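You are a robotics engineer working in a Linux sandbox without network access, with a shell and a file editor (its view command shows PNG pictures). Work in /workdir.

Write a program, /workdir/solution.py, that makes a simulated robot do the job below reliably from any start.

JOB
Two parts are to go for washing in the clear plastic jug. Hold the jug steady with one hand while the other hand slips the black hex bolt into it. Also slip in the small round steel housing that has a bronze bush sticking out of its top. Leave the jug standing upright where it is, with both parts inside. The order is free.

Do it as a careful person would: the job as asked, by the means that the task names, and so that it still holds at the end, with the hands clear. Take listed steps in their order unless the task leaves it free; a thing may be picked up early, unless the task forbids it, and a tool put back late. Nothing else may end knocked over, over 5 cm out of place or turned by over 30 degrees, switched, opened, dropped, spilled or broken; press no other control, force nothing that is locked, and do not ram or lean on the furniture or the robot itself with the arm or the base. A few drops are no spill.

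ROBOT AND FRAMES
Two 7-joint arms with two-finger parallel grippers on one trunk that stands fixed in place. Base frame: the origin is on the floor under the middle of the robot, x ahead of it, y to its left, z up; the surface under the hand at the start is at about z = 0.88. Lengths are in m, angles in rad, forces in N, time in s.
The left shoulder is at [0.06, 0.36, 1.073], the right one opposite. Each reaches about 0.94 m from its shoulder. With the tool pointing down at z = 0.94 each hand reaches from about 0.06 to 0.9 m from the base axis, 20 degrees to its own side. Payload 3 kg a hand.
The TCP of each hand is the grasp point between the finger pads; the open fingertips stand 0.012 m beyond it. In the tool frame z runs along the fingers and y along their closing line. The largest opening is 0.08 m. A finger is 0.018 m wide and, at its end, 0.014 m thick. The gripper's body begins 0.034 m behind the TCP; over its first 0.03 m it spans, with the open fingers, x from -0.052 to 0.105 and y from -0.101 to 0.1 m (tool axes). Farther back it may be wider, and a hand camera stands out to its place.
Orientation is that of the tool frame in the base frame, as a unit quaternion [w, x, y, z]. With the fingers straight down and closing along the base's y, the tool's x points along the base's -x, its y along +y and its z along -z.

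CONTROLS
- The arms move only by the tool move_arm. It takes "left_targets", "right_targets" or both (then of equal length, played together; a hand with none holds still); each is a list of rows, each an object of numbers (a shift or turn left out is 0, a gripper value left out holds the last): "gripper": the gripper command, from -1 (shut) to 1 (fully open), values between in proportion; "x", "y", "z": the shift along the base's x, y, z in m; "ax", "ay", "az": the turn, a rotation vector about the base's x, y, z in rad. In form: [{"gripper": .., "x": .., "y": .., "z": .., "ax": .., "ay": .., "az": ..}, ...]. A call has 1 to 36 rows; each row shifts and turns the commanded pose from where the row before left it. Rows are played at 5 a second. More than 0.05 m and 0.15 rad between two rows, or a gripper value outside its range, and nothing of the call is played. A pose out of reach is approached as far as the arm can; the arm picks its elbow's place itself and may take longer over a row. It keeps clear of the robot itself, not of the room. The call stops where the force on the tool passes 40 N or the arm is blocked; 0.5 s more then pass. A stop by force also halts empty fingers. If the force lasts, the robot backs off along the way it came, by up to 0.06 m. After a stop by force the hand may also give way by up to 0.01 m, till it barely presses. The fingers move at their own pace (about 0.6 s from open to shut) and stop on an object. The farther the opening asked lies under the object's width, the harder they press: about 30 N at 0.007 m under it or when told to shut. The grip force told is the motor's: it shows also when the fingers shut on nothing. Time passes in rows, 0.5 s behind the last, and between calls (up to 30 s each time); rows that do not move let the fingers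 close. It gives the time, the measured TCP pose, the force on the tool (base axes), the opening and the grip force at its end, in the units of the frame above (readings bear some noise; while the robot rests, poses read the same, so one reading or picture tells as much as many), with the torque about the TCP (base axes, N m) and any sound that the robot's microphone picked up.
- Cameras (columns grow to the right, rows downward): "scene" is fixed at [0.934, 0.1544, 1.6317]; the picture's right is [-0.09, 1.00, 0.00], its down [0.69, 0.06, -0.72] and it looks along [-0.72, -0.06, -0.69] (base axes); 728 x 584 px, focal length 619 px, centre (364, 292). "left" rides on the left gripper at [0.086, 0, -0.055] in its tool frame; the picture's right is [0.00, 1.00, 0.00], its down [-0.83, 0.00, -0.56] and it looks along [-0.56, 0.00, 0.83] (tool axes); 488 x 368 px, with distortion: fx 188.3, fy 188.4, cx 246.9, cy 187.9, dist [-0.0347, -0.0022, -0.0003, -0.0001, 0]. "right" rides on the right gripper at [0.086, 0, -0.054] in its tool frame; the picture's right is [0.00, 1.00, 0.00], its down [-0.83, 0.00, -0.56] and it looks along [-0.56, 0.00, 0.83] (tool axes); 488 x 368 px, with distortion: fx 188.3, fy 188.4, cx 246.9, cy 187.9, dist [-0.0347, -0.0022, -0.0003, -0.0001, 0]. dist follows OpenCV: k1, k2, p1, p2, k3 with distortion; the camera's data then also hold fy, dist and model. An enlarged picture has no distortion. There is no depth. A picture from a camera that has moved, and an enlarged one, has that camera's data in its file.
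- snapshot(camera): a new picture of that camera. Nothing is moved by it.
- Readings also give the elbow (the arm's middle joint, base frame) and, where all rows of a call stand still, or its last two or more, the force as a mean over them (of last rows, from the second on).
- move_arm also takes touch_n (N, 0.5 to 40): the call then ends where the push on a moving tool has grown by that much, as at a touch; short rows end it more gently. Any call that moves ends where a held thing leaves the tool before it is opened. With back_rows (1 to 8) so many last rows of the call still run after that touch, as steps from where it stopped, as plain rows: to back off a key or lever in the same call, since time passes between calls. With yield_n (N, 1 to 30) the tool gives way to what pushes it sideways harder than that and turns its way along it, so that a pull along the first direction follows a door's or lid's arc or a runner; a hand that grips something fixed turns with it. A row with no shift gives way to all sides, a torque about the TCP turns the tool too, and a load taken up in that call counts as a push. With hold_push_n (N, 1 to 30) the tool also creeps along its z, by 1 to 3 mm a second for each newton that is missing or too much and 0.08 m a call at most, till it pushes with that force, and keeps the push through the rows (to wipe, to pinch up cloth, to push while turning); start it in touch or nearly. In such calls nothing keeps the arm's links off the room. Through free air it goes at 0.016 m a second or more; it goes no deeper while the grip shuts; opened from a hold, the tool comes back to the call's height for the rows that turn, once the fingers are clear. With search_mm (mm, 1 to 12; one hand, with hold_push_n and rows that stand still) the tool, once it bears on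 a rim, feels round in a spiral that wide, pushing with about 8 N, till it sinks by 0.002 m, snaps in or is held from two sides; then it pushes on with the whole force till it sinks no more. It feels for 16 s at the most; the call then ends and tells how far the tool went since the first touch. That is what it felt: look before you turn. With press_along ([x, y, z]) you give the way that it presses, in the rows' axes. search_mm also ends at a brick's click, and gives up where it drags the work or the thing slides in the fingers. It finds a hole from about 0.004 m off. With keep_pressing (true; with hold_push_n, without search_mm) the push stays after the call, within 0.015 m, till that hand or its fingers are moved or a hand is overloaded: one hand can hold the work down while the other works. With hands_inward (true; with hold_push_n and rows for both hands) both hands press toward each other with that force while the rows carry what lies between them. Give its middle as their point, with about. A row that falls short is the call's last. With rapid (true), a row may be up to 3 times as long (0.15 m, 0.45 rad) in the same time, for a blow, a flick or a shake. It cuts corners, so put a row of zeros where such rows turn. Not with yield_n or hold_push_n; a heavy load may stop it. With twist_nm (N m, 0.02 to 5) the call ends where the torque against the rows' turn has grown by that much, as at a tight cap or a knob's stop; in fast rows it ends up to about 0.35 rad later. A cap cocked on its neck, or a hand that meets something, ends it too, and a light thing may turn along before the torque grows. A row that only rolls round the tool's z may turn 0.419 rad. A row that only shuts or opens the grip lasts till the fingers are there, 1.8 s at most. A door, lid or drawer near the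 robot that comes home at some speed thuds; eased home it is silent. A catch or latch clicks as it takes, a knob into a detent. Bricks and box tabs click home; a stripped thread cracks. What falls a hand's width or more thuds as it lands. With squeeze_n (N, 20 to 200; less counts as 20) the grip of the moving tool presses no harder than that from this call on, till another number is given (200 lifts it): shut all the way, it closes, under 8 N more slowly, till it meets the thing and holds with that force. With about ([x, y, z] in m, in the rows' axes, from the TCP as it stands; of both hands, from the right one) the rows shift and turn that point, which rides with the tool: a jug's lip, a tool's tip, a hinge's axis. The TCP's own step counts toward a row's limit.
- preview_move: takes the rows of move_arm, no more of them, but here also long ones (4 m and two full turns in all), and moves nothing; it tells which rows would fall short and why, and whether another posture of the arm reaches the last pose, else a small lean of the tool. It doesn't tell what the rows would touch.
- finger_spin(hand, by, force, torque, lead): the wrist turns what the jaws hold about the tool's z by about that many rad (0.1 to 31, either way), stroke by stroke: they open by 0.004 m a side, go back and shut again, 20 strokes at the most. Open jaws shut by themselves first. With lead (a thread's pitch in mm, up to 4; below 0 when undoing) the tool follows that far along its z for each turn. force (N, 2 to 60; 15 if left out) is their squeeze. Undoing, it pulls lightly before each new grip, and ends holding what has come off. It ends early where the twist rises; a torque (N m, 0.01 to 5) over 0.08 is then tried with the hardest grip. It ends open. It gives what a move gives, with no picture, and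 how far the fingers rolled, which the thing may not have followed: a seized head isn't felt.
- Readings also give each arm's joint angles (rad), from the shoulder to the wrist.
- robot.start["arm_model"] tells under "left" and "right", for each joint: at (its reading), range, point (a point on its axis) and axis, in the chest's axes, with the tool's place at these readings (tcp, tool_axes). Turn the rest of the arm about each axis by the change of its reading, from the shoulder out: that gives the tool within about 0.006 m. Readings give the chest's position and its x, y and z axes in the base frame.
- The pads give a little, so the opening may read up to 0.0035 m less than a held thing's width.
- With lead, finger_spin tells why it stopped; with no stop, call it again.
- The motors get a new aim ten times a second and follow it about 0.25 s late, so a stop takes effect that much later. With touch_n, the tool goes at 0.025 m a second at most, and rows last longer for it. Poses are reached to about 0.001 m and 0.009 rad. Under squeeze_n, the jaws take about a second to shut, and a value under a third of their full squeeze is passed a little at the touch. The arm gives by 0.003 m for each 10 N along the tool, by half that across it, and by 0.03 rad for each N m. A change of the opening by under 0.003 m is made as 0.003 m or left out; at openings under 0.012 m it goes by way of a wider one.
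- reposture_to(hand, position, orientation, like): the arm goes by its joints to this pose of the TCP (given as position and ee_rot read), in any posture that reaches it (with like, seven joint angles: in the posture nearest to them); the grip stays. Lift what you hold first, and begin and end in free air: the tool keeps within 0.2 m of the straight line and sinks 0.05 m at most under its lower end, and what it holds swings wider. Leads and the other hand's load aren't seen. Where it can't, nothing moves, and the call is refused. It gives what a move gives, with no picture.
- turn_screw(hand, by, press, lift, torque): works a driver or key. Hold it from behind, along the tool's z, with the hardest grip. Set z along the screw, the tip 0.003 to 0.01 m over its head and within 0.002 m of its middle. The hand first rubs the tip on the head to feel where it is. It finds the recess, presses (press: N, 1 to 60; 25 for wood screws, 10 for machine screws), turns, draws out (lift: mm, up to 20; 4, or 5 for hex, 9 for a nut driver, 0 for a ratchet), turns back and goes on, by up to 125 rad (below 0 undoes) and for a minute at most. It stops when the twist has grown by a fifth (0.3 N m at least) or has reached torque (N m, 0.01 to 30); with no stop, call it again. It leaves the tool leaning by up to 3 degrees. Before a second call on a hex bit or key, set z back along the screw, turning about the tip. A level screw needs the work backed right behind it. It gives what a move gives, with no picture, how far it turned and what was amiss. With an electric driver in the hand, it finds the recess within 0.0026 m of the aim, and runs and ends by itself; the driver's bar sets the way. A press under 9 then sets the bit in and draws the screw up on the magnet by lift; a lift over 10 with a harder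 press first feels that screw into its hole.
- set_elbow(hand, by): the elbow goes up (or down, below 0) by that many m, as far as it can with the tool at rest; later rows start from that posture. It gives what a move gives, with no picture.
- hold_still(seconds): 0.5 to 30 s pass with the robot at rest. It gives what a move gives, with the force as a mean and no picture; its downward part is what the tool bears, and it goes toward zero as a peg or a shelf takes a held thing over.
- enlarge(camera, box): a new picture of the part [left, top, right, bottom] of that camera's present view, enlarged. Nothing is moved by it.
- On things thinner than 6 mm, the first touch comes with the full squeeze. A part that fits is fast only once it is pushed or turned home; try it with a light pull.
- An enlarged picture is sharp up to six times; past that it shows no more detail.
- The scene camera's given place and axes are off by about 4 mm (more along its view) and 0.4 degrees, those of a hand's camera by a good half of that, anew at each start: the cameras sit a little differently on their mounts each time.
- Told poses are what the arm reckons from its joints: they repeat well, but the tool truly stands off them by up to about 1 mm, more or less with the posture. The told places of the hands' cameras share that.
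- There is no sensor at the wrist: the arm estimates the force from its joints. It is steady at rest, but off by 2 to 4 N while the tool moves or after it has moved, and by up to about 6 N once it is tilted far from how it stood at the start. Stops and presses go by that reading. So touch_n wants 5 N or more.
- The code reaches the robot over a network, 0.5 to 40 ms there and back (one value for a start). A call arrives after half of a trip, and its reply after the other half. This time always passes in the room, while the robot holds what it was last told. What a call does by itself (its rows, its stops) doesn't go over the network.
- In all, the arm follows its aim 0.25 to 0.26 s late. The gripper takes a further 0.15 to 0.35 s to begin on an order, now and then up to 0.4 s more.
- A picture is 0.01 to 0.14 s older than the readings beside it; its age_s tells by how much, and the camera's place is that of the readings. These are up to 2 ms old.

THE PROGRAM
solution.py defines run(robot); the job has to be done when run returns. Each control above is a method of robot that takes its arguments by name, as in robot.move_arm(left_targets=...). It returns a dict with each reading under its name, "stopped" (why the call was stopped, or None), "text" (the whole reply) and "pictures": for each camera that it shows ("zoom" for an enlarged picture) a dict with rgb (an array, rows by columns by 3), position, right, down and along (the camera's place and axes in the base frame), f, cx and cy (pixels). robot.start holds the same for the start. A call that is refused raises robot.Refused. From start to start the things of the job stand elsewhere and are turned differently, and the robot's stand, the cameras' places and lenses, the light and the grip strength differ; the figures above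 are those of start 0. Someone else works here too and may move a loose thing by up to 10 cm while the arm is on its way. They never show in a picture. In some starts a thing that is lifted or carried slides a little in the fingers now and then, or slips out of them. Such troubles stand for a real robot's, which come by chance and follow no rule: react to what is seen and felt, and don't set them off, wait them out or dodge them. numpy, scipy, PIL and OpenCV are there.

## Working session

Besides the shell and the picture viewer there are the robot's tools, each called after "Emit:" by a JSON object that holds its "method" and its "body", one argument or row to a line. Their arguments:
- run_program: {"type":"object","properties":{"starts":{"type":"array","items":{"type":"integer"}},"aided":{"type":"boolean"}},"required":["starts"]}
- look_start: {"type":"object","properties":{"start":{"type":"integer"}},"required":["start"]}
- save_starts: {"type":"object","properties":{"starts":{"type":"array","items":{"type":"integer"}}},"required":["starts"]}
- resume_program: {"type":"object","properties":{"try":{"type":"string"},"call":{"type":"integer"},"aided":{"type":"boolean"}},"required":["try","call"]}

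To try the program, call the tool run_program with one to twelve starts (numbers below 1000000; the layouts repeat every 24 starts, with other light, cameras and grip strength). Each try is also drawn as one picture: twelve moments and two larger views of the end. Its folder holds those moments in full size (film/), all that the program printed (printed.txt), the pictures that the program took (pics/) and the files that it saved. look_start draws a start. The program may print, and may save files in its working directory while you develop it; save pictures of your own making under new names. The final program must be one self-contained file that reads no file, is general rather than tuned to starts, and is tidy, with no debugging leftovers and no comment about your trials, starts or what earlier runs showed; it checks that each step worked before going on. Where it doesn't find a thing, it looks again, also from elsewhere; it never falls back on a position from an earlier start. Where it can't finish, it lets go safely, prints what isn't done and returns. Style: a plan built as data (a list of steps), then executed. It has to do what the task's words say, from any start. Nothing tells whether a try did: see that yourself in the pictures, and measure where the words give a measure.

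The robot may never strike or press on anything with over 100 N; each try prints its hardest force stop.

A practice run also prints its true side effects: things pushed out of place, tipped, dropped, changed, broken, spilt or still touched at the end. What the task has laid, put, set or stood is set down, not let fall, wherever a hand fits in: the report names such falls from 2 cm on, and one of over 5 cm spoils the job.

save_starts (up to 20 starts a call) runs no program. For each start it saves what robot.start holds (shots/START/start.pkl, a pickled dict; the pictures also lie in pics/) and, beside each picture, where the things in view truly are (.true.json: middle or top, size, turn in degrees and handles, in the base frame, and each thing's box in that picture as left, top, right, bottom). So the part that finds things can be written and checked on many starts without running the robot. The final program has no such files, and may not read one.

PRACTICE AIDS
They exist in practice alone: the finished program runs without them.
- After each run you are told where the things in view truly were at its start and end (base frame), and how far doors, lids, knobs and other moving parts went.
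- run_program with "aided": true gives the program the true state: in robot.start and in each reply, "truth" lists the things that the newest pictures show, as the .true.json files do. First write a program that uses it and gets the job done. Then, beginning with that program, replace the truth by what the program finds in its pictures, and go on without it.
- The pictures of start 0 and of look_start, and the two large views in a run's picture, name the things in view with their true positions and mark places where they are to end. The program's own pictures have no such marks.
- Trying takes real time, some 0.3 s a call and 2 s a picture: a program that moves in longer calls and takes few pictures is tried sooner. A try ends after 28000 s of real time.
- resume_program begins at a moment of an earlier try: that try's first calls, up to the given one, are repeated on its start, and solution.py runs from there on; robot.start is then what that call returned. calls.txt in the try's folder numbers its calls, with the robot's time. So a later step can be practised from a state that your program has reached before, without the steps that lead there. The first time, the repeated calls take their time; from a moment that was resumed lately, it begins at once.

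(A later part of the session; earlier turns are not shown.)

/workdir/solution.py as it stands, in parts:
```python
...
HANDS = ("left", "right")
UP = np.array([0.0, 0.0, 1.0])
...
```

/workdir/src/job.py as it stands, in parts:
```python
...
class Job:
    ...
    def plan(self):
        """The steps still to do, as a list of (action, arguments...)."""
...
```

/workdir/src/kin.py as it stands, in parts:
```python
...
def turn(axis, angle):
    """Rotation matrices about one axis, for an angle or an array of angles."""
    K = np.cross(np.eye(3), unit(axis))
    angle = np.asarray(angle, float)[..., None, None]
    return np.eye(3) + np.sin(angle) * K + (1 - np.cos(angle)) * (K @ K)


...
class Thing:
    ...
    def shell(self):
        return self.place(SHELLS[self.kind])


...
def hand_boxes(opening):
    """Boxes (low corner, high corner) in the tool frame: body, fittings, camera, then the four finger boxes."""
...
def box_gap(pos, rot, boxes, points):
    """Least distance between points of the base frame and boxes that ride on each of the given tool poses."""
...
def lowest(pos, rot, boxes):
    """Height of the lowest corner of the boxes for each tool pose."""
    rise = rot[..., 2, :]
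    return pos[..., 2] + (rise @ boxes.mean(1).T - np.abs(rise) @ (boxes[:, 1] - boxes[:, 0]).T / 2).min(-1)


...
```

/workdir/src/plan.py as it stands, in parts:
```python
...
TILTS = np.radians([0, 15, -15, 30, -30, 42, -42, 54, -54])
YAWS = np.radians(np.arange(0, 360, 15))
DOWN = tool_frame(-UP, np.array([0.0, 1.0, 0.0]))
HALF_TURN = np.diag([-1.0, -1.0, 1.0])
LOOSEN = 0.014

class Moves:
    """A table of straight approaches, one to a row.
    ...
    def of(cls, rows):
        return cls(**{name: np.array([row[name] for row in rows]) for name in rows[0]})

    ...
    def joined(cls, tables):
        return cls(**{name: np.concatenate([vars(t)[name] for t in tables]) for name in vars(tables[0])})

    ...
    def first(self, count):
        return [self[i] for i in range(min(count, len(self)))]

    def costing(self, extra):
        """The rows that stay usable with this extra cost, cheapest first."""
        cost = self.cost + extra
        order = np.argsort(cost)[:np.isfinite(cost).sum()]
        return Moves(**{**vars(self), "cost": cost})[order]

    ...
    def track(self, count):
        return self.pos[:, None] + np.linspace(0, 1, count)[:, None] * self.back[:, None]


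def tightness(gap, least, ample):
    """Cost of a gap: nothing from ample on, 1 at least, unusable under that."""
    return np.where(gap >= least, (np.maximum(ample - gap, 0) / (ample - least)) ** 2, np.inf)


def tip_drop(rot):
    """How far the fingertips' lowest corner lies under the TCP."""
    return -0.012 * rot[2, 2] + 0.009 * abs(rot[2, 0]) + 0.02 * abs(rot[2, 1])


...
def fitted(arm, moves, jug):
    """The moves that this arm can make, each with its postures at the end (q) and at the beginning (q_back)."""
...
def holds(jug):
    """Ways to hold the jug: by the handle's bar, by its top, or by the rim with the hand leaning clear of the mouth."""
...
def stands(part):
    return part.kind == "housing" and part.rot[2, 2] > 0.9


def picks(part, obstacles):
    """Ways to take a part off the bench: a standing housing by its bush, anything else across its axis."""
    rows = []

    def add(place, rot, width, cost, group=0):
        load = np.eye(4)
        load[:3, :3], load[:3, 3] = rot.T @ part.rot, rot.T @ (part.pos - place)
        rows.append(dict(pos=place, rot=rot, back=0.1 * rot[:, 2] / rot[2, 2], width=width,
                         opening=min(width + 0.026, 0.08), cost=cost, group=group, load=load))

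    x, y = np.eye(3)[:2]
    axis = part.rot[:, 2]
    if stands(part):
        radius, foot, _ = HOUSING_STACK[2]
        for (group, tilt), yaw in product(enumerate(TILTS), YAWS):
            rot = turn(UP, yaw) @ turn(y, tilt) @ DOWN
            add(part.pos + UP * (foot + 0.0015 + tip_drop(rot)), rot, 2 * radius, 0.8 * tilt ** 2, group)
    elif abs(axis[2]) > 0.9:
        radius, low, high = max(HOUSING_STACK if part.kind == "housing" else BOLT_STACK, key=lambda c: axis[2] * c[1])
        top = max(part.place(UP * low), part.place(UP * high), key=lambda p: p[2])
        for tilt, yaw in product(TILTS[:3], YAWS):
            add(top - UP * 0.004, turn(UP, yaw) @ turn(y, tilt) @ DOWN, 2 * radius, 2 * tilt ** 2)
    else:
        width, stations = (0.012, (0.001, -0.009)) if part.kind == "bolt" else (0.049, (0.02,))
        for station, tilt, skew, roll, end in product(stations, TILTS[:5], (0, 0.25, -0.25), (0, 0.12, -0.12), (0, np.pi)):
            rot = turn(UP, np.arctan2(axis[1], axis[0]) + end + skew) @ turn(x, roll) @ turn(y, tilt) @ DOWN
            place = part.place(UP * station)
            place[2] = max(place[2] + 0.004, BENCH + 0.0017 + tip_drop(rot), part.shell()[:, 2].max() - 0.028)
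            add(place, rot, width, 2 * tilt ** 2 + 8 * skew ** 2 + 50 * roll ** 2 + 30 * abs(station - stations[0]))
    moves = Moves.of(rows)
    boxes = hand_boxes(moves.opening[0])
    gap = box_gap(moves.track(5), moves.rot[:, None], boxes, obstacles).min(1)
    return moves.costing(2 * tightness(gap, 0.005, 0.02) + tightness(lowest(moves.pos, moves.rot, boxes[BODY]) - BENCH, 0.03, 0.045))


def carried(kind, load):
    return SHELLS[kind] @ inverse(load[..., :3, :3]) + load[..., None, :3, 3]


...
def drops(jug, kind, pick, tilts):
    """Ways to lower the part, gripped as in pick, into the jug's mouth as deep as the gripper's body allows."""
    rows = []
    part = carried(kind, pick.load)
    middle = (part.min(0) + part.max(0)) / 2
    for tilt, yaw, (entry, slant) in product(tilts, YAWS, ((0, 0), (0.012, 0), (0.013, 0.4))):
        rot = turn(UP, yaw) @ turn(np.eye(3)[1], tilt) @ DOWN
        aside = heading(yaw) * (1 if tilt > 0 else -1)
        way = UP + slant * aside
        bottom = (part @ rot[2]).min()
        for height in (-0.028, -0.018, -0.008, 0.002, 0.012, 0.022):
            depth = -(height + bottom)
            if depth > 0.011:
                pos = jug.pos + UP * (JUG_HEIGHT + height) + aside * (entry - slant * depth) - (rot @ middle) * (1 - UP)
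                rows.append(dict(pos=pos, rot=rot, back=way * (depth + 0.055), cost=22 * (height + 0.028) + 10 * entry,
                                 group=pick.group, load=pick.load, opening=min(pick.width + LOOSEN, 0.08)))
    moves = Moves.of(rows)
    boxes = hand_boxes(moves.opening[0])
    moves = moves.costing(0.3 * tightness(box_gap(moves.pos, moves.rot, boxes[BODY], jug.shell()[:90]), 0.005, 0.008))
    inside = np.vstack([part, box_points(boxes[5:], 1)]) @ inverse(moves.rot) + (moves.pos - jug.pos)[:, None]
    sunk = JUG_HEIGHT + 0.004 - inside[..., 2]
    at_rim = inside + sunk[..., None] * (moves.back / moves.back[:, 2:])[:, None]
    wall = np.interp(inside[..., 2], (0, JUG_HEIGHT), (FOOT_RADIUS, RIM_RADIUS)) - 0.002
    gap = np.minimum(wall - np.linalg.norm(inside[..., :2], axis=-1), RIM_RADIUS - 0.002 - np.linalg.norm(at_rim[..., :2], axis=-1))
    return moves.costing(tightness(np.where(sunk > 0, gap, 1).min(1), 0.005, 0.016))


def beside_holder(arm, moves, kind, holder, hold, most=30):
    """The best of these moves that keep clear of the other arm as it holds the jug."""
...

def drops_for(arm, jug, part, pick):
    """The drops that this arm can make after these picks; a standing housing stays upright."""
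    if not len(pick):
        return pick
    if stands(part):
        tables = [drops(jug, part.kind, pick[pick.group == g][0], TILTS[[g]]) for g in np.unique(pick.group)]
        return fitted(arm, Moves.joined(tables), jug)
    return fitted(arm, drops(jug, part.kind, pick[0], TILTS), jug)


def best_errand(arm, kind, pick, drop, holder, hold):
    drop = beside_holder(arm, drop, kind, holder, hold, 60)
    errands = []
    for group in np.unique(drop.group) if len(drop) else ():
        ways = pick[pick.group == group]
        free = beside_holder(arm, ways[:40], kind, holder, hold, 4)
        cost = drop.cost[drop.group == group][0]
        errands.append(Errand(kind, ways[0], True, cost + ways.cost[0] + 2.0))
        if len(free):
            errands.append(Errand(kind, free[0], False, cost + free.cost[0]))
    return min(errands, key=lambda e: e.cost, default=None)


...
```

```bash
cd /workdir; cat src/see.py src/rig.py src/job.py; cat src/dev_log.py src/dev_truth.py
```

```text
# ---------------------------------------------------------------- seeing

def project(camera, points):
    """Pixels (..., 2) and depths of points of the base frame."""
    local = (points - camera["position"]) @ np.column_stack([camera["right"], camera["down"], camera["along"]])
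    depth = local[..., 2]
    flat = local[..., :2] / np.maximum(depth, 0.01)[..., None]
    if camera.get("dist") is not None:
        square = np.minimum((flat * flat).sum(-1, keepdims=True), 4)
        flat = flat * (1 + camera["dist"][0] * square + camera["dist"][1] * square ** 2)
    return flat * (camera["f"], camera.get("fy", camera["f"])) + (camera["cx"], camera["cy"]), depth


# ---------------------------------------------------------------- the robot's controls

class Setback(Exception):
    """A step did not pass its check."""


class Rig:
    """The robot with its latest readings, and its elementary moves."""

    def __init__(self, robot):
        self.robot, self.readings = robot, dict(robot.start)
        self.arms = {hand: Arm(robot.start, hand) for hand in HANDS}
        self.first_poses = {hand: self.pose(hand) for hand in HANDS}

    def call(self, control, **arguments):
        try:
            reply = getattr(self.robot, control)(**arguments)
        except self.robot.Refused as refusal:
            raise Setback(f"{control} was refused: {refusal}") from refusal
        self.readings.update(reply)
        return reply

    def pose(self, hand):
        return np.array(self.readings[f"{hand}_position"], float), from_quat(self.readings[f"{hand}_ee_rot"])

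    def posture(self, hand):
        return np.array(self.readings[f"{hand}_joint angles"], float)

    def width(self, hand):
        return self.readings[f"{hand}_gripper_width"]

    def is_at(self, hand, pos, rot, tolerance):
        here, turned = self.pose(hand)
        return np.linalg.norm(here - pos) < tolerance and np.linalg.norm(twist(turned, rot)) < 0.05

    def fingers(self, hand, opening, **options):
        rows = [{"gripper": float(np.clip(opening / 0.04 - 1, -1, 1))}, {}, {}]
        self.call("move_arm", **{f"{hand}_targets": rows}, **options)

    def straight(self, hand, pos, rot, **options):
        """Moves the tool along a straight line; tells whether it arrived."""
        here, turned = self.pose(hand)
        shift, spin = pos - here, twist(turned, rot)
        count = int(min(max(np.linalg.norm(shift) / 0.015, np.linalg.norm(spin) / 0.1), 35)) + 1
        row = dict(zip(("x", "y", "z", "ax", "ay", "az"), (np.r_[shift, spin] / count).tolist()))
        self.call("move_arm", **{f"{hand}_targets": [dict(row) for _ in range(count)]}, **options)
        return self.is_at(hand, pos, rot, 0.004)

    def swing(self, hand, q, pos, rot):
        """Moves the arm by its joints; tells whether it arrived."""
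        self.call("reposture_to", hand=hand, position=pos.tolist(), orientation=to_quat(rot), like=q.tolist())
        return self.is_at(hand, pos, rot, 0.01)

    def camera(self, name):
        """The data of a camera as it stands now."""
        data = dict(self.robot.start["pictures"][name])
        if name in HANDS:
            (first_pos, first_rot), (pos, rot) = self.first_poses[name], self.pose(name)
            R = rot @ first_rot.T
            data.update({axis: R @ data[axis] for axis in ("right", "down", "along")}, position=pos + R @ (data["position"] - first_pos))
        return data

    def picture(self, name, target=None, radius=None):
        """A camera's whole picture, or an enlarged one of the ball around the target (None if that is out of view)."""
        if target is None:
            return self.call("snapshot", camera=name)["pictures"][name]
        camera = self.camera(name)
        size = np.array(camera["rgb"].shape[1::-1])
        middle, depth = project(camera, target)
        if depth < 0.05 or np.any(middle < 0) or np.any(middle > size):
            return None
        half = np.minimum(camera["f"] * radius / depth * size / size[1], size / 2)
        middle = np.clip(middle, half, size - half)
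        return self.call("enlarge", camera=name, box=np.r_[middle - half, middle + half].astype(int).tolist())["pictures"]["zoom"]


# ---------------------------------------------------------------- the job

PARTS = ("housing", "bolt")
TOUCH = 9.0
ROUNDS = 12


@dataclass
class Grip:
    """What a hand has, and the approach by which it took it."""
    kind: str
    move: Moves


class Job:
    """What is known and done so far, the plan for the rest, and the actions that its steps name."""

    def __init__(self, robot):
        self.rig = Rig(robot)
        self.arms = self.rig.arms
        self.things = {}
        self.held = {}
        self.delivered = set()
        self.finished = False

    # ---- planning

    def plan(self):
        """The steps still to do, as a list of (action, arguments...)."""
        wanted = sorted((kind for kind in PARTS if kind not in self.delivered), key=lambda kind: not self.hand_with(kind))
        missing = [kind for kind in ["jug"] + wanted if kind not in self.things]
        if missing:
            return [(self.find, kind) for kind in missing]
        if not wanted:
            return [(self.clear_hands,), (self.inspect,)]
        choice = choose(self.arms, self.things["jug"], [self.things[kind] for kind in wanted], self.held)
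        if choice is None:
            return [(self.clear_hands,), (self.forget, "no way was found to hold the jug and reach a part")]
        holder, hold, errands = choice
        carrier, steps = OTHER[holder], []
        holding = holder in self.held and self.held[holder].move is hold
        if not holding:
            steps += [(self.let_go,)]
        for errand in errands:
            take = [] if self.hand_with(errand.kind) else [(self.pick, carrier, errand.kind, errand.pick)]
            if errand.early and take:
                steps += [(self.let_go,), (self.stand_by, holder, errand.pick), *take]
                take, holding = [], False
            if not holding:
                steps += [(self.stand_by, carrier, hold), (self.hold, holder, hold, self.things["jug"])]
                holding = True
            steps += [*take, (self.slip_in, carrier)]
        return steps

    def hand_with(self, kind):
        return next((hand for hand, grip in self.held.items() if grip.kind == kind), None)

    def forget(self, reason):
        self.things.clear()
        raise Setback(reason)

    # ---- moving

    def check_grips(self):
        """Notices a thing that is no longer between the fingers."""
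        for hand, grip in list(self.held.items()):
            if self.rig.width(hand) < 0.4 * grip.move.width:
                self.things.pop(grip.kind, None)
                if grip.kind == "jug":
                    self.let_go()
                else:
                    del self.held[hand]
                raise Setback(f"the {grip.kind} has left the {hand} hand")

    def travel(self, hand, moves):
        """Takes the hand through free air to the beginning of the first of these moves that can be reached; gives that move."""
        rig, arm, grip = self.rig, self.arms[hand], self.held.get(hand)
        load = carried(grip.kind, grip.move.load) if grip else None
        space = Airspace(arm, self.arms[OTHER[hand]], rig.posture(OTHER[hand]), self.things.get("jug"), load)
        for move in moves:
            path = space.path(rig.posture(hand), move.q_back)
            if path is None:
                continue
            legs = [q for a, b in zip([rig.posture(hand)] + path, path)
                    for q in np.linspace(a, b, int((np.abs(b - a) * (1, 1, 1, 1, 0.7, 0.7, 0.4)).max() / 0.6) + 2)[1:]]
            for q in legs:
                arrived = rig.swing(hand, q, *arm.pose(q))
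                self.check_grips()
                if not arrived:
                    raise Setback(f"the {hand} arm was stopped on its way")
            return move
        raise Setback(f"there is no free way for the {hand} arm")

    def go_near(self, hand, places, *avoid):
        """Goes to one of these places: a near one, well clear of the other arm, also in the postures to avoid."""
        arm, other = self.arms[hand], self.arms[OTHER[hand]]
        places = fitted(arm, places, self.things.get("jug"))
        if len(places):
            theirs = other.balls(np.array([self.rig.posture(OTHER[hand]), *avoid]))
            gap = np.min([ball_gap(places.balls[:, 0], arm.radius, balls, other.radius) for balls in theirs], 0)
            places = places.costing(4 * tightness(gap, 0.03, 0.2) + 0.3 * np.linalg.norm(places.q - self.rig.posture(hand), axis=1))
        self.travel(hand, places.first(5))

    def stand_by(self, hand, move=None):
        """Leaves the room to the other hand, and to the move that it is about to make."""
        pos, rot = self.rig.pose(hand)
        height, rot = (max(pos[2], BENCH + 0.14), rot) if hand in self.held else (BENCH + 0.36, DOWN)
        self.go_near(hand, waiting_places(self.arms[hand].side, height, rot), *((move.q, move.q_back) if move else ()))

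    def enter(self, hand, move):
        """Makes an approach gently, and backs out of it if the hand meets something."""
        arrived = self.rig.straight(hand, move.pos, move.rot, touch_n=TOUCH)
        if not arrived:
            self.leave(hand, move)
        return arrived

    def leave(self, hand, move):
        if not self.rig.straight(hand, move.pos + move.back, move.rot):
            self.rig.straight(hand, move.pos + move.back, move.rot)

    def take(self, hand, kind, move, squeeze):
        """Makes the approach, shuts the fingers and checks by their opening that they have the thing."""
        if not self.enter(hand, move):
            del self.things[kind]
            raise Setback(f"the {hand} hand met something on its way to the {kind}")
        self.rig.fingers(hand, 0, squeeze_n=squeeze)
        if not max(move.width - 0.005, 0.0012) < self.rig.width(hand) < move.width + 0.006:
            self.rig.fingers(hand, move.opening)
            self.leave(hand, move)
            del self.things[kind]
            raise Setback(f"the {hand} hand missed the {kind}")
        move.q = self.rig.posture(hand)
        self.held[hand] = Grip(kind, move)

    def aim(self, hand, kind, move, planned):
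        """Looks at a thing from close by and shifts the move to where it is; a thing that has moved calls for a new plan."""
        seen = self.look_closely(kind, hand)
        if seen is None:
            del self.things[kind]
            raise Setback(f"the {kind} is no longer where it was")
        self.things[kind] = seen
        if np.linalg.norm(seen.pos - planned.pos) > 0.02 or np.linalg.norm(twist(planned.rot, seen.rot)) > 0.2:
            raise Setback(f"the {kind} is not where it was")
        return move.following(planned, seen)

    # ---- the steps

    def hold(self, hand, hold, planned):
        self.go_near(hand, vantages(planned.pos + UP * 0.08, 0.3))
        self.rig.fingers(hand, 0.08)
        hold = self.aim(hand, "jug", hold, planned)
        hold.q_back = self.arms[hand].follow(hold.pos + hold.back, hold.rot, hold.q_back)[0]
        self.travel(hand, [hold])
        hold = self.aim(hand, "jug", hold, self.things["jug"])
        self.rig.fingers(hand, hold.opening)
        self.rig.straight(hand, hold.pos + hold.back, hold.rot)
        self.take(hand, "jug", hold, 20)

    def pick(self, hand, kind, pick):
        planned = self.things[kind]
        self.travel(hand, [pick])
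        self.rig.fingers(hand, 0.08)
        pick = self.aim(hand, kind, pick, planned)
        self.rig.fingers(hand, pick.opening)
        self.rig.straight(hand, pick.pos + 0.6 * pick.back, pick.rot)
        self.take(hand, kind, pick, 200)
        self.leave(hand, pick)
        self.check_grips()

    def slip_in(self, hand):
        grip, arm, holder = self.held[hand], self.arms[hand], OTHER[hand]
        ways = drops_for(arm, self.things["jug"], self.things[grip.kind], Moves.of([vars(grip.move)]))
        drop = self.travel(hand, beside_holder(arm, ways, grip.kind, self.arms[holder], self.held[holder].move).first(6))
        drop = self.aim(hand, "jug", drop, self.things["jug"])
        self.rig.straight(hand, drop.pos + drop.back, drop.rot)
        self.check_grips()
        arrived = self.enter(hand, drop)
        self.check_grips()
        if not arrived:
            raise Setback(f"the {grip.kind} met something on its way into the jug")
        self.rig.fingers(hand, drop.opening)
        del self.held[hand], self.things[grip.kind]
        self.delivered.add(grip.kind)
        self.leave(hand, drop)
        self.look_closely("jug", hand)

    def let_go(self):
        hand = self.hand_with("jug")
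        if hand:
            hold = self.held.pop(hand).move
            self.rig.fingers(hand, hold.opening)
            self.leave(hand, hold)

    def set_down(self, hand):
        """Puts a part back where it was taken from."""
        pick = self.travel(hand, [self.held[hand].move])
        self.rig.straight(hand, pick.pos, pick.rot, touch_n=TOUCH)
        self.rig.fingers(hand, pick.opening)
        del self.things[self.held.pop(hand).kind]
        self.leave(hand, pick)

    def clear_hands(self):
        holder = self.hand_with("jug")
        for hand in sorted(HANDS, key=lambda hand: hand == holder):
            if hand == holder:
                self.let_go()
            elif hand in self.held:
                self.set_down(hand)
            self.stand_by(hand)


def run(robot):
    job = Job(robot)
    setbacks = 0
    while not job.finished and setbacks < ROUNDS:
        try:
            for action, *arguments in job.plan():
                action(*arguments)
        except Setback as setback:
            setbacks += 1
            print(f"Planning anew: {setback}.")


import pickle, time
LOG = dict(pics=[], truth={}, t0=time.time())
_call = Rig.call
def logged_call(self, control, **a):
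    r = _call(self, control, **a)
    for t in r.get('truth') or []:
        old = LOG['truth'].get(t['name'])
        if t['name'] in ('measuring jug', 'bush housing', 'hex bolt'):
            if old is None or np.linalg.norm(np.subtract(old['centre'], t['centre'])) > 0.002 or abs(old['yaw'] - t['yaw']) > 2:
                if not (LOG['job'].hand_with(t['name'].split()[1]) and t['name'] != 'measuring jug' and control != 'enlarge'):
                    print('      truth', t['name'], t['centre'], t['yaw'], t['tilt'], 'after', control)
                LOG['truth'][t['name']] = t
            LOG.setdefault('now', {})[t['name']] = t
    LOG['n'] = LOG.get('n', 0) + 1
    if r.get('stopped') or 'heard' in r.get('text', ''): print('      !', control, 'call', LOG['n'], r.get('stopped'), 'heard' in r['text'] and r['text'][r['text'].index('heard'):][:40], {h: (self.width(h), self.readings[h + '_force']) for h in HANDS})
    for name, p in (r.get('pictures') or {}).items():
        LOG['pics'].append(dict(n=LOG['n'], name=name, camera=a.get('camera'), tag=LOG.get('tag'), data={k: v for k, v in p.items() if k != 'rgb'}, truth=r.get('truth'),
            q={h: self.posture(h) for h in HANDS}, width={h: self.width(h) for h in HANDS}, held={h: g.kind for h, g in LOG['job'].held.items()}))
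    return r
Rig.call = logged_call
def wrap(name):
    f = getattr(Job, name)
    def g(self, *a, **k):
        LOG['job'] = self; t = time.process_time()
        print(f"[{self.rig.readings['t']:.0f}s c{LOG.get('n', 0)}] {name}", *[x for x in a if isinstance(x, str)], *[f"pos{np.round(x.pos, 3)} z{np.round(x.rot[:, 2], 2)} w{getattr(x, 'width', 0):.3f} c{x.cost:.1f}" for x in a if isinstance(x, Moves)])
        r = f(self, *a, **k)
        if name == 'plan': print('    ', [s[0].__name__ for s in r], f'{time.process_time() - t:.1f}s cpu')
        if name in ('take',): print('     width', self.rig.width(a[0]), self.rig.readings[a[0] + '_grip_force'])
        return r
    g.__name__ = name
    setattr(Job, name, g)
for _n in ('plan', 'hold', 'pick', 'slip_in', 'take', 'enter', 'stand_by', 'set_down', 'clear_hands', 'find', 'inspect'): wrap(_n)
_run = run
def run(robot):
    try: _run(robot)
    finally:
        pickle.dump((LOG['pics'], {k: v for k, v in robot.start.items() if k != 'pictures'}), open('log.pkl', 'wb'))
        print('cpu', round(time.process_time()), 'real', round(time.time() - LOG['t0']))


def true_thing(kind, truth):
    t = next((t for t in truth or [] if t['name'] == {'jug': 'measuring jug', 'housing': 'bush housing', 'bolt': 'hex bolt'}[kind]), None)
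    if t is None: return None
    c, a = np.array(t['centre']), np.radians(t['yaw'])
    if kind == 'jug': return Thing(kind, np.r_[(c - 0.015 * heading(a))[:2], BENCH], turn(UP, a))
    if kind == 'housing': return Thing(kind, c - 0.015 * UP, np.eye(3))
    return Thing(kind, c, tool_frame(turn(UP, a - np.pi / 2) @ np.array([0.9976, 0, 0.07]), UP))
def find(self, kind):
    LOG['tag'] = 'find ' + kind
    t = true_thing(kind, self.rig.readings['truth'])
    if t is None or self.rig.readings['t'] > 0:
        self.rig.picture('scene'); t = true_thing(kind, self.rig.readings['truth'])
    if t is None: self.clear_hands(); raise Setback('not seen')
    self.rig.picture('scene', t.pos + UP * (0.08 if kind == 'jug' else 0.01), 0.15 if kind == 'jug' else 0.08)
    self.things[kind] = t
def look_closely(self, kind, hand):
    LOG['tag'] = 'close ' + kind
    t = self.things[kind]
    self.rig.picture(hand, t.pos + UP * (0.08 if kind == 'jug' else 0.01), 0.14 if kind == 'jug' else 0.08)
    return true_thing(kind, self.rig.readings['truth'])
def inspect(self):
    LOG['tag'] = 'inspect'
    self.rig.picture('scene', self.things['jug'].pos + UP * 0.08, 0.15)
    self.finished = True
Job.find, Job.look_closely, Job.inspect = find, look_closely, inspect
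```

```bash
cd /workdir; cat src/explib.py; cat e6.py; cat offl.py; cat mont.py; ls runs; ls runs/011* | head -30; cat shots/0/pics/000_scene.true.json | head -60
```

```text
import time, pickle
class Ex:
    def __init__(s, robot):
        s.r=robot; s.st=dict(robot.start); s.m={h:ArmModel(robot.start,h) for h in HANDS}
        s.truth={}; s.upd(robot.start)
    def upd(s,r):
        for k,v in r.items(): s.st[k]=v
        for t in r.get('truth',[]) or []: s.truth[t['name']]=t
        return r
    def pose(s,h): return np.array(s.st[h+'_position']), from_quat(s.st[h+'_ee_rot'])
    def q(s,h): return np.array(s.st[h+'_joint angles'])
    def jug(s):
        t=s.truth['measuring jug']; a=np.radians(t['yaw']); c=np.array(t['centre'])-0.015*heading(a); c[2]=0.88
        return c,a
    def line(s,h,p,R=None,step=0.04,grip=None,tag='',**kw):
        p0,R0=s.pose(h); R=R0 if R is None else R
        d=np.array(p)-p0; w=Rotation.from_matrix(R@R0.T).as_rotvec()
        n=int(max(1,np.ceil(np.linalg.norm(d)/step),np.ceil(np.linalg.norm(w)/0.13)))
        row=dict(zip(('x','y','z','ax','ay','az'),map(float,np.r_[d,w]/n)))
        if grip is not None: row['gripper']=grip
        for k in range(0,n,36):
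            r=s.upd(s.r.move_arm(**{h+'_targets':[dict(row) for _ in range(min(36,n-k))]},**kw))
            if r['stopped']: break
        s.rep(h,tag,p,R,r); return r
    def rep(s,h,tag,p,R,r):
        p1,R1=s.pose(h)
        print(tag,h,'t',s.st['t'],'err',np.round(1000*(p1-p),1),round(np.degrees(np.linalg.norm(Rotation.from_matrix(R@R1.T).as_rotvec())),1),'F',s.st[h+'_force'],'w',s.st[h+'_gripper_width'],s.st[h+'_grip_force'],'q',s.q(h),'stop',r['stopped'],r.get('sound',''))
    def grip(s,h,w,tag='',**kw):
        r=s.upd(s.r.move_arm(**{h+'_targets':[{'gripper':float(np.clip(w/0.04-1,-1,1))},{},{}]},**kw))
        print(tag,'grip',h,'t',s.st['t'],'w',s.st[h+'_gripper_width'],s.st[h+'_grip_force'],'F',s.st[h+'_force'],r['stopped'],r.get('sound','')); return r
    def ik(s,h,p,R):
        m=s.m[h]; rng=np.random.default_rng(0); q0=s.q(h)
        seeds=np.clip(q0+rng.normal(size=(60,7))*0.8,m.low+0.1,m.high-0.1); seeds[0]=q0
        q,ok=m.solve(np.tile(p,(60,1)),np.tile(R,(60,1,1)),seeds,60,2.0)
        cost=np.linalg.norm(q-q0,axis=1)+100*~ok+100*((m.spheres(q)[:,6:,2]-m.radius[6:]).min(1)<0.89)
        return q[cost.argmin()],cost.min()
    def go(s,h,p,R,tag='',like=None):
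        q,c=s.ik(h,p,R) if like is None else (like,0)
        print('  plan q',np.round(q,2),round(c,2))
        r=s.upd(s.r.reposture_to(hand=h,position=[float(v) for v in p],orientation=to_quat(R),like=[float(v) for v in q]))
        s.rep(h,tag,p,R,r); return r
    def see(s,cam='scene'):
        r=s.upd(s.r.snapshot(camera=cam)); j=s.truth['measuring jug']; print('   jug',j['centre'],j['yaw'],j['tilt']); return r
    def zoom(s,X,half,cam='scene'):
        p=s.r.start['pictures']['scene']; d=np.array(X)-p['position']; z=d@p['along']
        u,v,k=p['cx']+p['f']*(d@p['right'])/z, p['cy']+p['f']*(d@p['down'])/z, p['f']/z*half
        r=s.upd(s.r.enlarge(camera=cam,box=[int(max(0,u-k)),int(max(0,v-k)),int(min(727,u+k)),int(min(583,v+k))]))
        j=s.truth['measuring jug']; print('   jug',j['centre'],j['yaw'],j['tilt']); return r
def run(robot):
    x=Ex(robot); g='left'
    D=tool_frame(-UP,heading(np.pi/2))
    def T(n): return x.truth[n]
    def rel(n,tag):
        t=T(n); p=x.pose(g)[0]; print('   REL',tag,'t',x.st['t'],np.round(1000*(np.array(t['centre'])-p),1),'tilt',t['tilt'],'w',x.st[g+'_gripper_width'],x.st[g+'_grip_force'],'Fz',x.st[g+'_force'][2])
    def mv(n,d,k):
        r=x.upd(robot.move_arm(left_targets=[dict(zip('xyz',map(float,np.array(d)/k)))]*k)); rel(n,str(d)+' '+str(r['stopped'])[:17]); return not r['stopped']
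    first=True
    for n,z in [('bush housing',0.9015)]*3+[('hex bolt',0.8935)]*2:
        x.upd(robot.snapshot(camera='scene'))
        if n=='bush housing' and T(n)['tilt']>10: continue
        print('=====',n); x.grip(g,0.08 if n[0]=='b' else 0.04)
        R=D if n[0]=='b' else turn(UP,wrap(np.radians(T(n)['yaw']-90)))@D
        for h in (0.08,0.03,0):
            P=np.array(T(n)['centre']); P[2]=z
            x.line(g,P+UP*h,R)
        if first:
            for w,kw in ((0.044,{}),(0.04,{}),(0.03,{}),(0.01,{}),(0.002,{}),(0,{}),(0,dict(squeeze_n=60)),(0,dict(squeeze_n=150)),(0.02,dict(squeeze_n=150)),(0,dict(squeeze_n=200))):
                x.grip(g,w,tag=f'FORCE {w} {kw}',**kw)
            first=False
        else: x.grip(g,0)
        rel(n,'shut'); ok=x.st[g+'_gripper_width']>0.005
        for d,k in (([0,0,0.05],4),([0,0.1,0],5),([0,-0.1,0],5),([0,0,0.05],4),([0,0,-0.09],6)):
            ok=ok and mv(n,d,k)
        if ok: x.line(g,P,R,touch_n=6)
        x.grip(g,0.08 if n[0]=='b' else 0.04); x.line(g,x.pose(g)[0]+UP*0.08,R)
def wrap(a): return (a+np.pi/2)%np.pi-np.pi/2
import pickle,time,json,sys
exec(''.join(open(f'/workdir/src/{n}.py').read() for n in ('head','kin','plan')))
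def true_things(th):
    o={}
    for t in th:
        if t['name']=='measuring jug':
            a=np.radians(t['yaw']); c=np.array(t['centre'])-0.015*heading(a); c[2]=BENCH; o['jug']=Thing('jug',c,turn(UP,a))
        if t['name']=='bush housing': o['housing']=Thing('housing',np.array(t['centre'])-0.015*UP,np.eye(3))
        if t['name']=='hex bolt':
            ax=turn(UP,np.radians(t['yaw']-90))@np.array([0.9976,0,0.07]); o['bolt']=Thing('bolt',np.array(t['centre']),tool_frame(ax,UP))
    return o
def load(s):
    st=pickle.load(open(f'/workdir/shots/{s}/start.pkl','rb')); th=[]
    for c in ['scene','left','right']: th+=json.load(open(f'/workdir/shots/{s}/pics/000_{c}.true.json'))['things']
    return st,true_things(th)
def describe(arms,T,res):
    if res is None: return 'NONE'
    hand,hold,er=res; j=T['jug']
    s=f"{hand} w{hold.width:.3f} loc{np.round((hold.pos-j.pos)@j.rot,3)} z{np.round(hold.rot[:,2],2)} camup{hold.rot[2,0]:.1f} c{hold.cost:.1f}"
    for e in er: s+=f" | {e.kind} g{e.pick.group} early{int(e.early)} c{e.cost:.1f} pc{e.pick.cost:.1f}"
    return s
if __name__=='__main__':
    for s in map(int,sys.argv[1:]):
        st,T=load(s); arms={h:Arm(st,h) for h in HANDS}; t=time.time()
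        res=choose(arms,T['jug'],[T['housing'],T['bolt']],{})
        print(s,describe(arms,T,res),f'{time.time()-t:.0f}s',flush=True)
import sys,glob
from PIL import Image
def mont(fs,cols,w,out='/tmp/z.png'):
    ims=[Image.open(f).convert('RGB') for f in fs]; h=int(w*0.8)
    M=Image.new('RGB',(w*cols,h*((len(ims)+cols-1)//cols)))
    for i,im in enumerate(ims):
        im.thumbnail((w,h)) if im.width>=w else None
        if im.width<w and im.height<h:
            k=min(w/im.width,h/im.height); im=im.resize((int(im.width*k),int(im.height*k)),Image.BICUBIC)
        M.paste(im,((i%cols)*w,(i//cols)*h))
    M.save(out)
if __name__=='__main__': mont(sys.argv[3:],int(sys.argv[1]),int(sys.argv[2]))
003_start12
003_start16
004_start7
005_start7
006_start4
007_start22
008_start23
009_start0
009_start1
010_start0
010_start1
010_start7
011_start0
011_start1
011_start10
011_start12
011_start13
011_start14
011_start2
011_start4
runs/011_start0:
calls.txt
film
film.png
pics
printed.txt
solution.py

runs/011_start1:
calls.txt
film
film.png
pics
printed.txt
solution.py

runs/011_start10:
calls.txt
film
film.png
pics
printed.txt
solution.py

runs/011_start12:
calls.txt
film
film.png
pics
printed.txt
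{"time_s": 0.0, "things": [{"name": "measuring jug", "centre": [0.415, 0.005, 0.952], "size": [0.173, 0.12, 0.145], "yaw": -175.0, "tilt": 0, "foot_top_z": [0.88, 1.025], "handles": [[0.335, -0.003, 0.96]], "box": [235, 304, 329, 445]}, {"name": "hex bolt", "centre": [0.562, 0.102, 0.888], "size": [0.022, 0.019, 0.052], "yaw": 89.0, "tilt": 86, "foot_top_z": [0.877, 0.9], "box": [337, 483, 355, 527]}, {"name": "bush housing", "centre": [0.371, 0.277, 0.895], "size": [0.068, 0.068, 0.03], "yaw": -12.0, "tilt": 0, "foot_top_z": [0.88, 0.91], "box": [457, 370, 504, 415]}, {"name": "left bronze bush", "centre": [0.371, 0.277, 0.913], "moves": "slides", "axis": [0.0, 0.0, -1.0], "now": 0.0, "shut_open": [0.0, 0.016], "box": [474, 370, 492, 390]}, {"name": "lock washer", "centre": [0.517, 0.261, 0.883], "size": [0.022, 0.022, 0.006], "yaw": 147.0, "tilt": 0, "foot_top_z": [0.88, 0.886], "box": [464, 476, 481, 493]}, {"name": "lock washer", "centre": [0.517, 0.233, 0.883], "size": [0.022, 0.022, 0.006], "yaw": 178.0, "tilt": 0, "foot_top_z": [0.88, 0.886], "box": [443, 474, 460, 491]}, {"name": "long shaft key", "centre": [0.524, 0.448, 0.893], "size": [0.296, 0.025, 0.025], "yaw": 89.0, "tilt": 0, "foot_top_z": [0.88, 0.905], "box": [502, 473, 728, 522]}, {"name": "lock washer", "centre": [0.515, 0.203, 0.883], "size": [0.022, 0.021, 0.006], "yaw": -142.0, "tilt": 0, "foot_top_z": [0.88, 0.886], "box": [419, 470, 436, 487]}, {"name": "scouring sponge", "centre": [0.55, -0.225, 0.896], "corners": [[0.502, -0.25, 0.883], [0.591, -0.259, 0.883], [0.598, -0.2, 0.883], [0.509, -0.191, 0.909]], "top_z": 0.912, "box": [57, 431, 140, 513]}, {"name": "lock washer", "centre": [0.514, 0.169, 0.883], "size": [0.022, 0.021, 0.006], "yaw": 75.0, "tilt": 0, "foot_top_z": [0.88, 0.886], "box":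 [394, 469, 411, 484]}]}
```

View /workdir/start0/pics/000_scene.png

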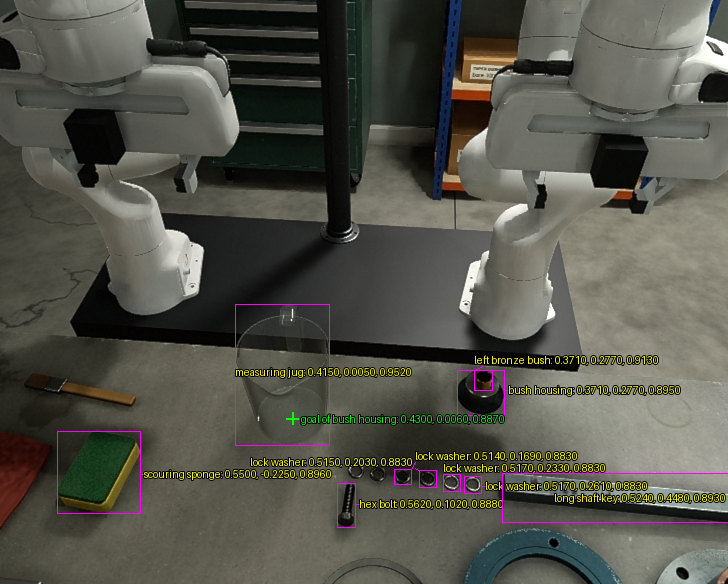

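```bash
cd /workdir; python3 - <<'E'
import re
p=open('src/plan.py').read()
old=p[p.index('def picks(part, obstacles):'):p.index('def carried(kind, load):')]
new='''def picks(part, obstacles):
    """Ways to take a part off the bench: across the housing's boss or across the bolt's shank."""
    rows = []

    def add(place, rot, width, cost, group=0, settled=part.rot):
        load = np.eye(4)
        load[:3, :3], load[:3, 3] = rot.T @ settled, rot.T @ (part.pos - place)
        rows.append(dict(pos=place, rot=rot, back=0.1 * rot[:, 2] / rot[2, 2], width=width,
                         opening=width + (0.031 if part.kind == "housing" else 0.028), cost=cost, group=group, load=load))

    x, y = np.eye(3)[:2]
    axis = part.rot[:, 2]
    bearing = np.arctan2(axis[1], axis[0])
    boss, flange_top, _ = HOUSING_STACK[1]
    if stands(part):
        for (group, tilt), yaw in product(enumerate(TILTS), YAWS):
            rot = turn(UP, yaw) @ turn(y, tilt) @ DOWN
            add(part.pos + UP * (flange_top + 0.002 + tip_drop(rot)), rot, 2 * boss, 0.8 * tilt ** 2, group)
    elif part.kind == "housing":
        for tilt, roll, flip in product((0, 0.15, -0.15), (0, 0.2, -0.2, 0.4, -0.4), (np.eye(3), HALF_TURN)):
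            rot = turn(axis, roll) @ turn(UP, bearing) @ turn(y, tilt - np.arcsin(axis[2])) @ DOWN @ flip
            add(part.place(UP * (0.022 + 0.01 * abs(tilt))) - 0.004 * rot[:, 2], rot, 2 * boss, 20 * tilt ** 2 + 4 * roll ** 2)
    else:
        skews = (0, 0.25, -0.25, 0.6, -0.6)
        for station, tilt, skew, roll, end in product((0.001, -0.009), TILTS[:5], skews, (0, 0.15, -0.15), (0, np.pi)):
            rot = turn(UP, bearing + end + skew) @ turn(x, roll) @ turn(y, tilt) @ DOWN
            place = part.place(UP * station) * (1 - UP) + UP * (BENCH + 0.0022 + tip_drop(rot))
            cost = 2 * tilt ** 2 + 8 * skew ** 2 + 50 * roll ** 2 + 30 * abs(station)
            add(place, rot, 2 * BOLT_STACK[0][0], cost, settled=turn(UP, skew) @ part.rot)
    moves = Moves.of(rows)
    boxes = hand_boxes(moves.opening[0])
    gap = box_gap(moves.track(5), moves.rot[:, None], boxes, obstacles).min(1)
    return moves.costing(2 * tightness(gap, 0.005, 0.02) + tightness(lowest(moves.pos, moves.rot, boxes[BODY]) - BENCH, 0.022, 0.045))


'''
p=p.replace(old,new)
p=p.replace("(-0.028, -0.018, -0.008, 0.002, 0.012, 0.022)","(-0.028, -0.018, -0.007, 0.002, 0.012, 0.022)")
p=p.replace("sunk = JUG_HEIGHT + 0.004 - inside","sunk = JUG_HEIGHT + 0.002 - inside")
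p=p.replace("LOOSEN = 0.014","LOOSEN = 0.01")
open('src/plan.py','w').write(p)
E
export OMP_NUM_THREADS=1 OPENBLAS_NUM_THREADS=1; (python3 offl.py $(seq 0 11) > /tmp/a.txt & python3 offl.py $(seq 12 23) > /tmp/b.txt; wait); cat /tmp/a.txt /tmp/b.txt | sed 's/  */ /g'
```

```text
0 left w0.022 loc[0.095 0. 0.112] z[ 0.82 0.28 -0.5 ] camup0.9 c0.6 | housing g0 early0 c1.0 pc0.2 | bolt g0 early0 c0.5 pc0.2 3s
1 left w0.022 loc[ 0.095 -0. 0.112] z[ 0.81 0.3 -0.5 ] camup0.9 c0.3 | housing g0 early1 c3.1 pc0.1 | bolt g0 early1 c2.7 pc0.1 2s
2 left w0.022 loc[0.095 0. 0.112] z[ 0.49 -0.12 -0.87] camup-0.5 c0.2 | housing g2 early0 c1.8 pc0.4 | bolt g0 early1 c2.9 pc0.1 3s
3 right w0.003 loc[-0.062 0.014 0.151] z[ 0.28 0.87 -0.4 ] camup0.9 c3.4 | housing g2 early0 c2.2 pc0.4 | bolt g0 early0 c1.8 pc1.0 2s
4 right w0.022 loc[ 0.095 -0. 0.112] z[ 0.82 -0.27 -0.5 ] camup0.9 c0.7 | housing g1 early0 c1.1 pc0.1 | bolt g0 early0 c0.5 pc0.2 4s
5 right w0.022 loc[0.095 0. 0.112] z[-0.05 0.86 -0.5 ] camup0.9 c0.6 | housing g0 early0 c0.9 pc0.1 | bolt g0 early0 c0.4 pc0.1 4s
6 right w0.022 loc[0.084 0. 0.133] z[-0.15 0.46 -0.88] camup-0.2 c1.1 | housing g2 early0 c2.8 pc0.3 | bolt g0 early0 c3.2 pc2.5 2s
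7 left w0.022 loc[ 0.095 -0. 0.112] z[ 0.87 -0. -0.5 ] camup0.9 c0.4 | housing g0 early1 c2.9 pc0.1 | bolt g0 early1 c2.6 pc0.1 3s
8 left w0.022 loc[0.095 0. 0.112] z[-0.55 -0.67 -0.5 ] camup0.9 c0.5 | housing g2 early1 c3.2 pc0.3 | bolt g0 early1 c2.4 pc0.1 4s
9 right w0.022 loc[0.095 0. 0.112] z[ 0.5 0.06 -0.87] camup-0.5 c0.3 | housing g1 early0 c1.3 pc0.2 | bolt g0 early0 c3.8 pc3.2 5s
10 left w0.022 loc[ 0.095 -0. 0.112] z[ 0.81 0.3 -0.5 ] camup0.9 c0.4 | housing g1 early0 c2.8 pc1.5 | bolt g0 early1 c2.7 pc0.1 2s
11 left w0.022 loc[ 0.095 -0. 0.112] z[ 0.47 -0.73 -0.5 ] camup0.9 c0.8 | housing g3 early0 c2.3 pc1.3 | bolt g0 early1 c2.5 pc0.1 3s
12 left w0.022 loc[ 0.095 -0. 0.112] z[ 0.87 0.02 -0.5 ] camup0.9 c0.6 | housing g0 early1 c3.0 pc0.2 | bolt g0 early1 c2.6 pc0.1 3s
13 left w0.022 loc[0.095 0. 0.112] z[ 0.82 0.27 -0.5 ] camup0.9 c0.4 | housing g0 early1 c2.9 pc0.1 | bolt g0 early1 c2.6 pc0.1 2s
14 left w0.022 loc[0.095 0. 0.112] z[-0.64 -0.58 -0.5 ] camup0.9 c0.2 | housing g2 early0 c1.2 pc0.2 | bolt g0 early1 c3.2 pc0.9 3s
15 left w0.022 loc[0.095 0. 0.112] z[ 0.71 -0.5 -0.5 ] camup0.9 c0.9 | housing g3 early0 c2.1 pc1.1 | bolt g0 early1 c2.5 pc0.1 3s
16 right w0.022 loc[0.084 0. 0.133] z[-0.21 0.44 -0.88] camup-0.2 c1.0 | housing g2 early0 c2.7 pc0.2 | bolt g0 early0 c2.1 pc1.4 2s
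17 right w0.022 loc[0.095 0. 0.112] z[ 0.47 0.16 -0.87] camup-0.5 c0.4 | housing g2 early0 c1.4 pc0.3 | bolt g0 early0 c0.8 pc0.2 4s
18 left w0.022 loc[ 0.095 -0. 0.112] z[ 0.86 -0.08 -0.5 ] camup0.9 c0.5 | housing g0 early1 c3.1 pc0.1 | bolt g0 early1 c2.8 pc0.1 2s
19 left w0.022 loc[ 0.095 -0. 0.112] z[ 0.37 -0.33 -0.87] camup-0.5 c0.3 | housing g1 early1 c3.3 pc0.2 | bolt g0 early0 c0.7 pc0.1 3s
20 right w0.022 loc[ 0.095 -0. 0.112] z[-0.74 0.45 -0.5 ] camup0.9 c0.6 | housing g0 early0 c1.0 pc0.1 | bolt g0 early0 c0.7 pc0.4 3s
21 left w0.022 loc[0.095 0. 0.112] z[ 0.38 -0.78 -0.5 ] camup0.9 c1.2 | housing g0 early1 c2.9 pc0.1 | bolt g0 early0 c1.3 pc0.9 4s
22 right w0.022 loc[0.095 0. 0.112] z[-0.5 0.07 -0.87] camup-0.5 c0.3 | housing g2 early0 c1.3 pc0.3 | bolt g0 early1 c3.4 pc0.9 3s
23 NONE 1s
```

```bash
cd /workdir; export OMP_NUM_THREADS=1 OPENBLAS_NUM_THREADS=1; cat > /tmp/d23.py <<'E'
import sys; sys.argv=sys.argv[:1]
exec(open('/workdir/offl.py').read().split("if __name__")[0])
st,T=load(23); arms={h:Arm(st,h) for h in HANDS}
j=T['jug']; print(j.pos,np.degrees(np.arctan2(j.rot[1,0],j.rot[0,0])),T['housing'].pos,T['bolt'].pos)
for hand in HANDS:
    holder,arm=arms[hand],arms[OTHER[hand]]
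    part=T['housing']
    raw=picks(part,np.vstack([j.shell(),T['bolt'].shell()]))
    pick=fitted(arm,raw,j); print(hand,'holder; picks',len(raw),len(pick),np.unique(pick.group) if len(pick) else '')
    if not len(pick): continue
    dr=drops_for(arm,j,part,pick); print(' drops',len(dr),np.unique(dr.group) if len(dr) else '')
    tb=fitted(holder,holds(j),j); print(' holds',len(tb))
    for hold in tb.first(8):
        d=beside_holder(arm,dr,'housing',holder,hold,60); print('  ',hold.width,np.round(hold.rot[:,2],2),round(hold.cost,1),len(d))
for s in range(24):
    st,T=load(s); j=T['jug']; print(s,np.round(j.pos[:2],2),round(np.degrees(np.arctan2(j.rot[1,0],j.rot[0,0]))),np.round(T['housing'].pos[:2],2),np.round(T['bolt'].pos[:2],2))
E
python3 /tmp/d23.py
```

```text
[ 0.77505708 -0.21969266  0.88      ] -4.999999999994986 [0.402 0.096 0.88 ] [0.612 0.002 0.888]
left holder; picks 96 94 [0 1 2 3]
 drops 418 [0 1 2 3]
 holds 5
   0.003 [ 0.4  -0.63 -0.66] 2.7 0
   0.003 [ 0.44 -0.73 -0.53] 2.8 0
   0.003 [ 0.45 -0.8  -0.4 ] 2.9 0
   0.003 [ 0.44 -0.73 -0.53] 3.0 0
   0.003 [ 0.4  -0.63 -0.66] 3.1 0
right holder; picks 96 88 [0 1 2 3]
 drops 0 
 holds 10
   0.003 [ 0.4  -0.63 -0.66] 2.6 0
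   0.003 [ 0.44 -0.73 -0.53] 2.7 0
   0.003 [ 0.51  0.55 -0.66] 2.7 0
   0.003 [ 0.51  0.55 -0.66] 2.7 0
   0.003 [ 0.45 -0.8  -0.4 ] 2.8 0
   0.003 [ 0.4  -0.63 -0.66] 3.2 0
   0.003 [ 0.56  0.64 -0.53] 3.3 0
   0.003 [ 0.56  0.64 -0.53] 3.3 0
0 [0.43 0.01] -175 [0.37 0.28] [0.56 0.1 ]
1 [ 0.78 -0.13] -160 [0.41 0.18] [0.56 0.05]
2 [ 0.73 -0.04] -180 [ 0.42 -0.1 ] [0.56 0.05]
3 [ 0.65 -0.05] 17 [0.43 0.27] [0.61 0.1 ]
4 [ 0.56 -0.04] 162 [0.53 0.29] [0.66 0.1 ]
5 [ 0.42 -0.03] -73 [ 0.6 -0. ] [0.56 0.1 ]
6 [ 0.7  -0.11] -14 [0.49 0.16] [0.66 0.  ]
7 [ 0.74 -0.12] 180 [0.42 0.13] [0.61 0.05]
8 [ 0.47 -0.06] 78 [0.5  0.33] [0.61 0.1 ]
9 [ 0.61 -0.1 ] -173 [0.46 0.3 ] [0.61 0.05]
10 [ 0.76 -0.18] -160 [0.51 0.03] [0.66 0.  ]
11 [ 0.71 -0.12] 150 [0.38 0.17] [0.56 0.05]
12 [ 0.76 -0.16] -179 [ 0.59 -0.16] [0.61 0.  ]
13 [ 0.77 -0.2 ] -176 [0.39 0.21] [0.56 0.  ]
14 [ 0.51 -0.1 ] 42 [0.4  0.17] [0.61 0.05]
15 [ 0.73 -0.12] 159 [0.38 0.18] [0.56 0.05]
16 [ 0.64 -0.07] -7 [0.45 0.  ] [0.66 0.1 ]
17 [ 0.65 -0.08] -175 [0.65 0.04] [0.66 0.1 ]
18 [ 0.78 -0.12] 175 [ 0.5  -0.11] [0.66 0.05]
19 [ 0.51 -0.11] 124 [0.46 0.09] [0.66 0.05]
20 [ 0.5  -0.17] -4 [0.48 0.22] [0.61 0.  ]
21 [ 0.45 -0.14] 102 [0.41 0.19] [0.56 0.05]
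22 [ 0.51 -0.12] 6 [0.45 0.09] [0.61 0.  ]
23 [ 0.78 -0.22] -5 [0.4 0.1] [0.61 0.  ]
```

```bash
cd /workdir; python3 - <<'E'
p=open('src/plan.py').read()
old=p[p.index('def drops_for('):p.index('def best_errand(')]
new='''def drops_for(arm, jug, part, pick):
    """The drops that this arm can make after these picks; a standing housing stays nearly upright."""
    if not len(pick):
        return pick
    if not stands(part):
        return fitted(arm, drops(jug, part.kind, pick[0], TILTS), jug)
    tables = [drops(jug, part.kind, pick[pick.group == g][0], TILTS[g::2] if g > 2 else TILTS[[g]]) for g in np.unique(pick.group)]
    moves = Moves.joined(tables)
    return fitted(arm, moves.costing(15 * (1 - (moves.rot @ moves.load[:, :3, :3])[:, 2, 2])), jug)


'''
p=p.replace(old,new)
open('src/plan.py','w').write(p)
E
export OMP_NUM_THREADS=1 OPENBLAS_NUM_THREADS=1; python3 offl.py 23 3 11 15 | sed 's/  */ /g'; cat /tmp/rnd.py
```

```text
23 NONE 2s
3 right w0.003 loc[-0.062 0.014 0.151] z[ 0.28 0.87 -0.4 ] camup0.9 c3.4 | housing g2 early0 c2.2 pc0.4 | bolt g0 early0 c1.8 pc1.0 2s
11 left w0.022 loc[ 0.095 -0. 0.112] z[ 0.47 -0.73 -0.5 ] camup0.9 c0.8 | housing g3 early0 c2.3 pc1.3 | bolt g0 early1 c2.5 pc0.1 4s
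15 left w0.022 loc[0.095 0. 0.112] z[ 0.71 -0.5 -0.5 ] camup0.9 c0.9 | housing g3 early0 c2.1 pc1.1 | bolt g0 early1 c2.5 pc0.1 3s
import sys; sys.path.insert(0,'/workdir')
from offl import *
seed=int(sys.argv[1]); rng=np.random.default_rng(seed)
for k in range(int(sys.argv[2])):
    s=rng.integers(24); st,T=load(s); arms={h:Arm(st,h) for h in HANDS}
    j=T['jug']; 
    while 1:
        p=j.pos+heading(rng.uniform(0,7))*rng.uniform(0.04,0.1)
        if min(np.linalg.norm((p-T[n].pos)[:2]) for n in ('housing','bolt'))>0.11 and p[0]>0.4: break
    j=Thing('jug',p,turn(UP,rng.uniform(-0.5,0.5))@j.rot); T['jug']=j; t=time.time()
    res=choose(arms,j,[T['housing'],T['bolt']],{})
    print(s,np.round(p[:2],2),round(np.degrees(np.arctan2(j.rot[1,0],j.rot[0,0]))),describe(arms,T,res),f'{time.time()-t:.0f}s',flush=True)
```

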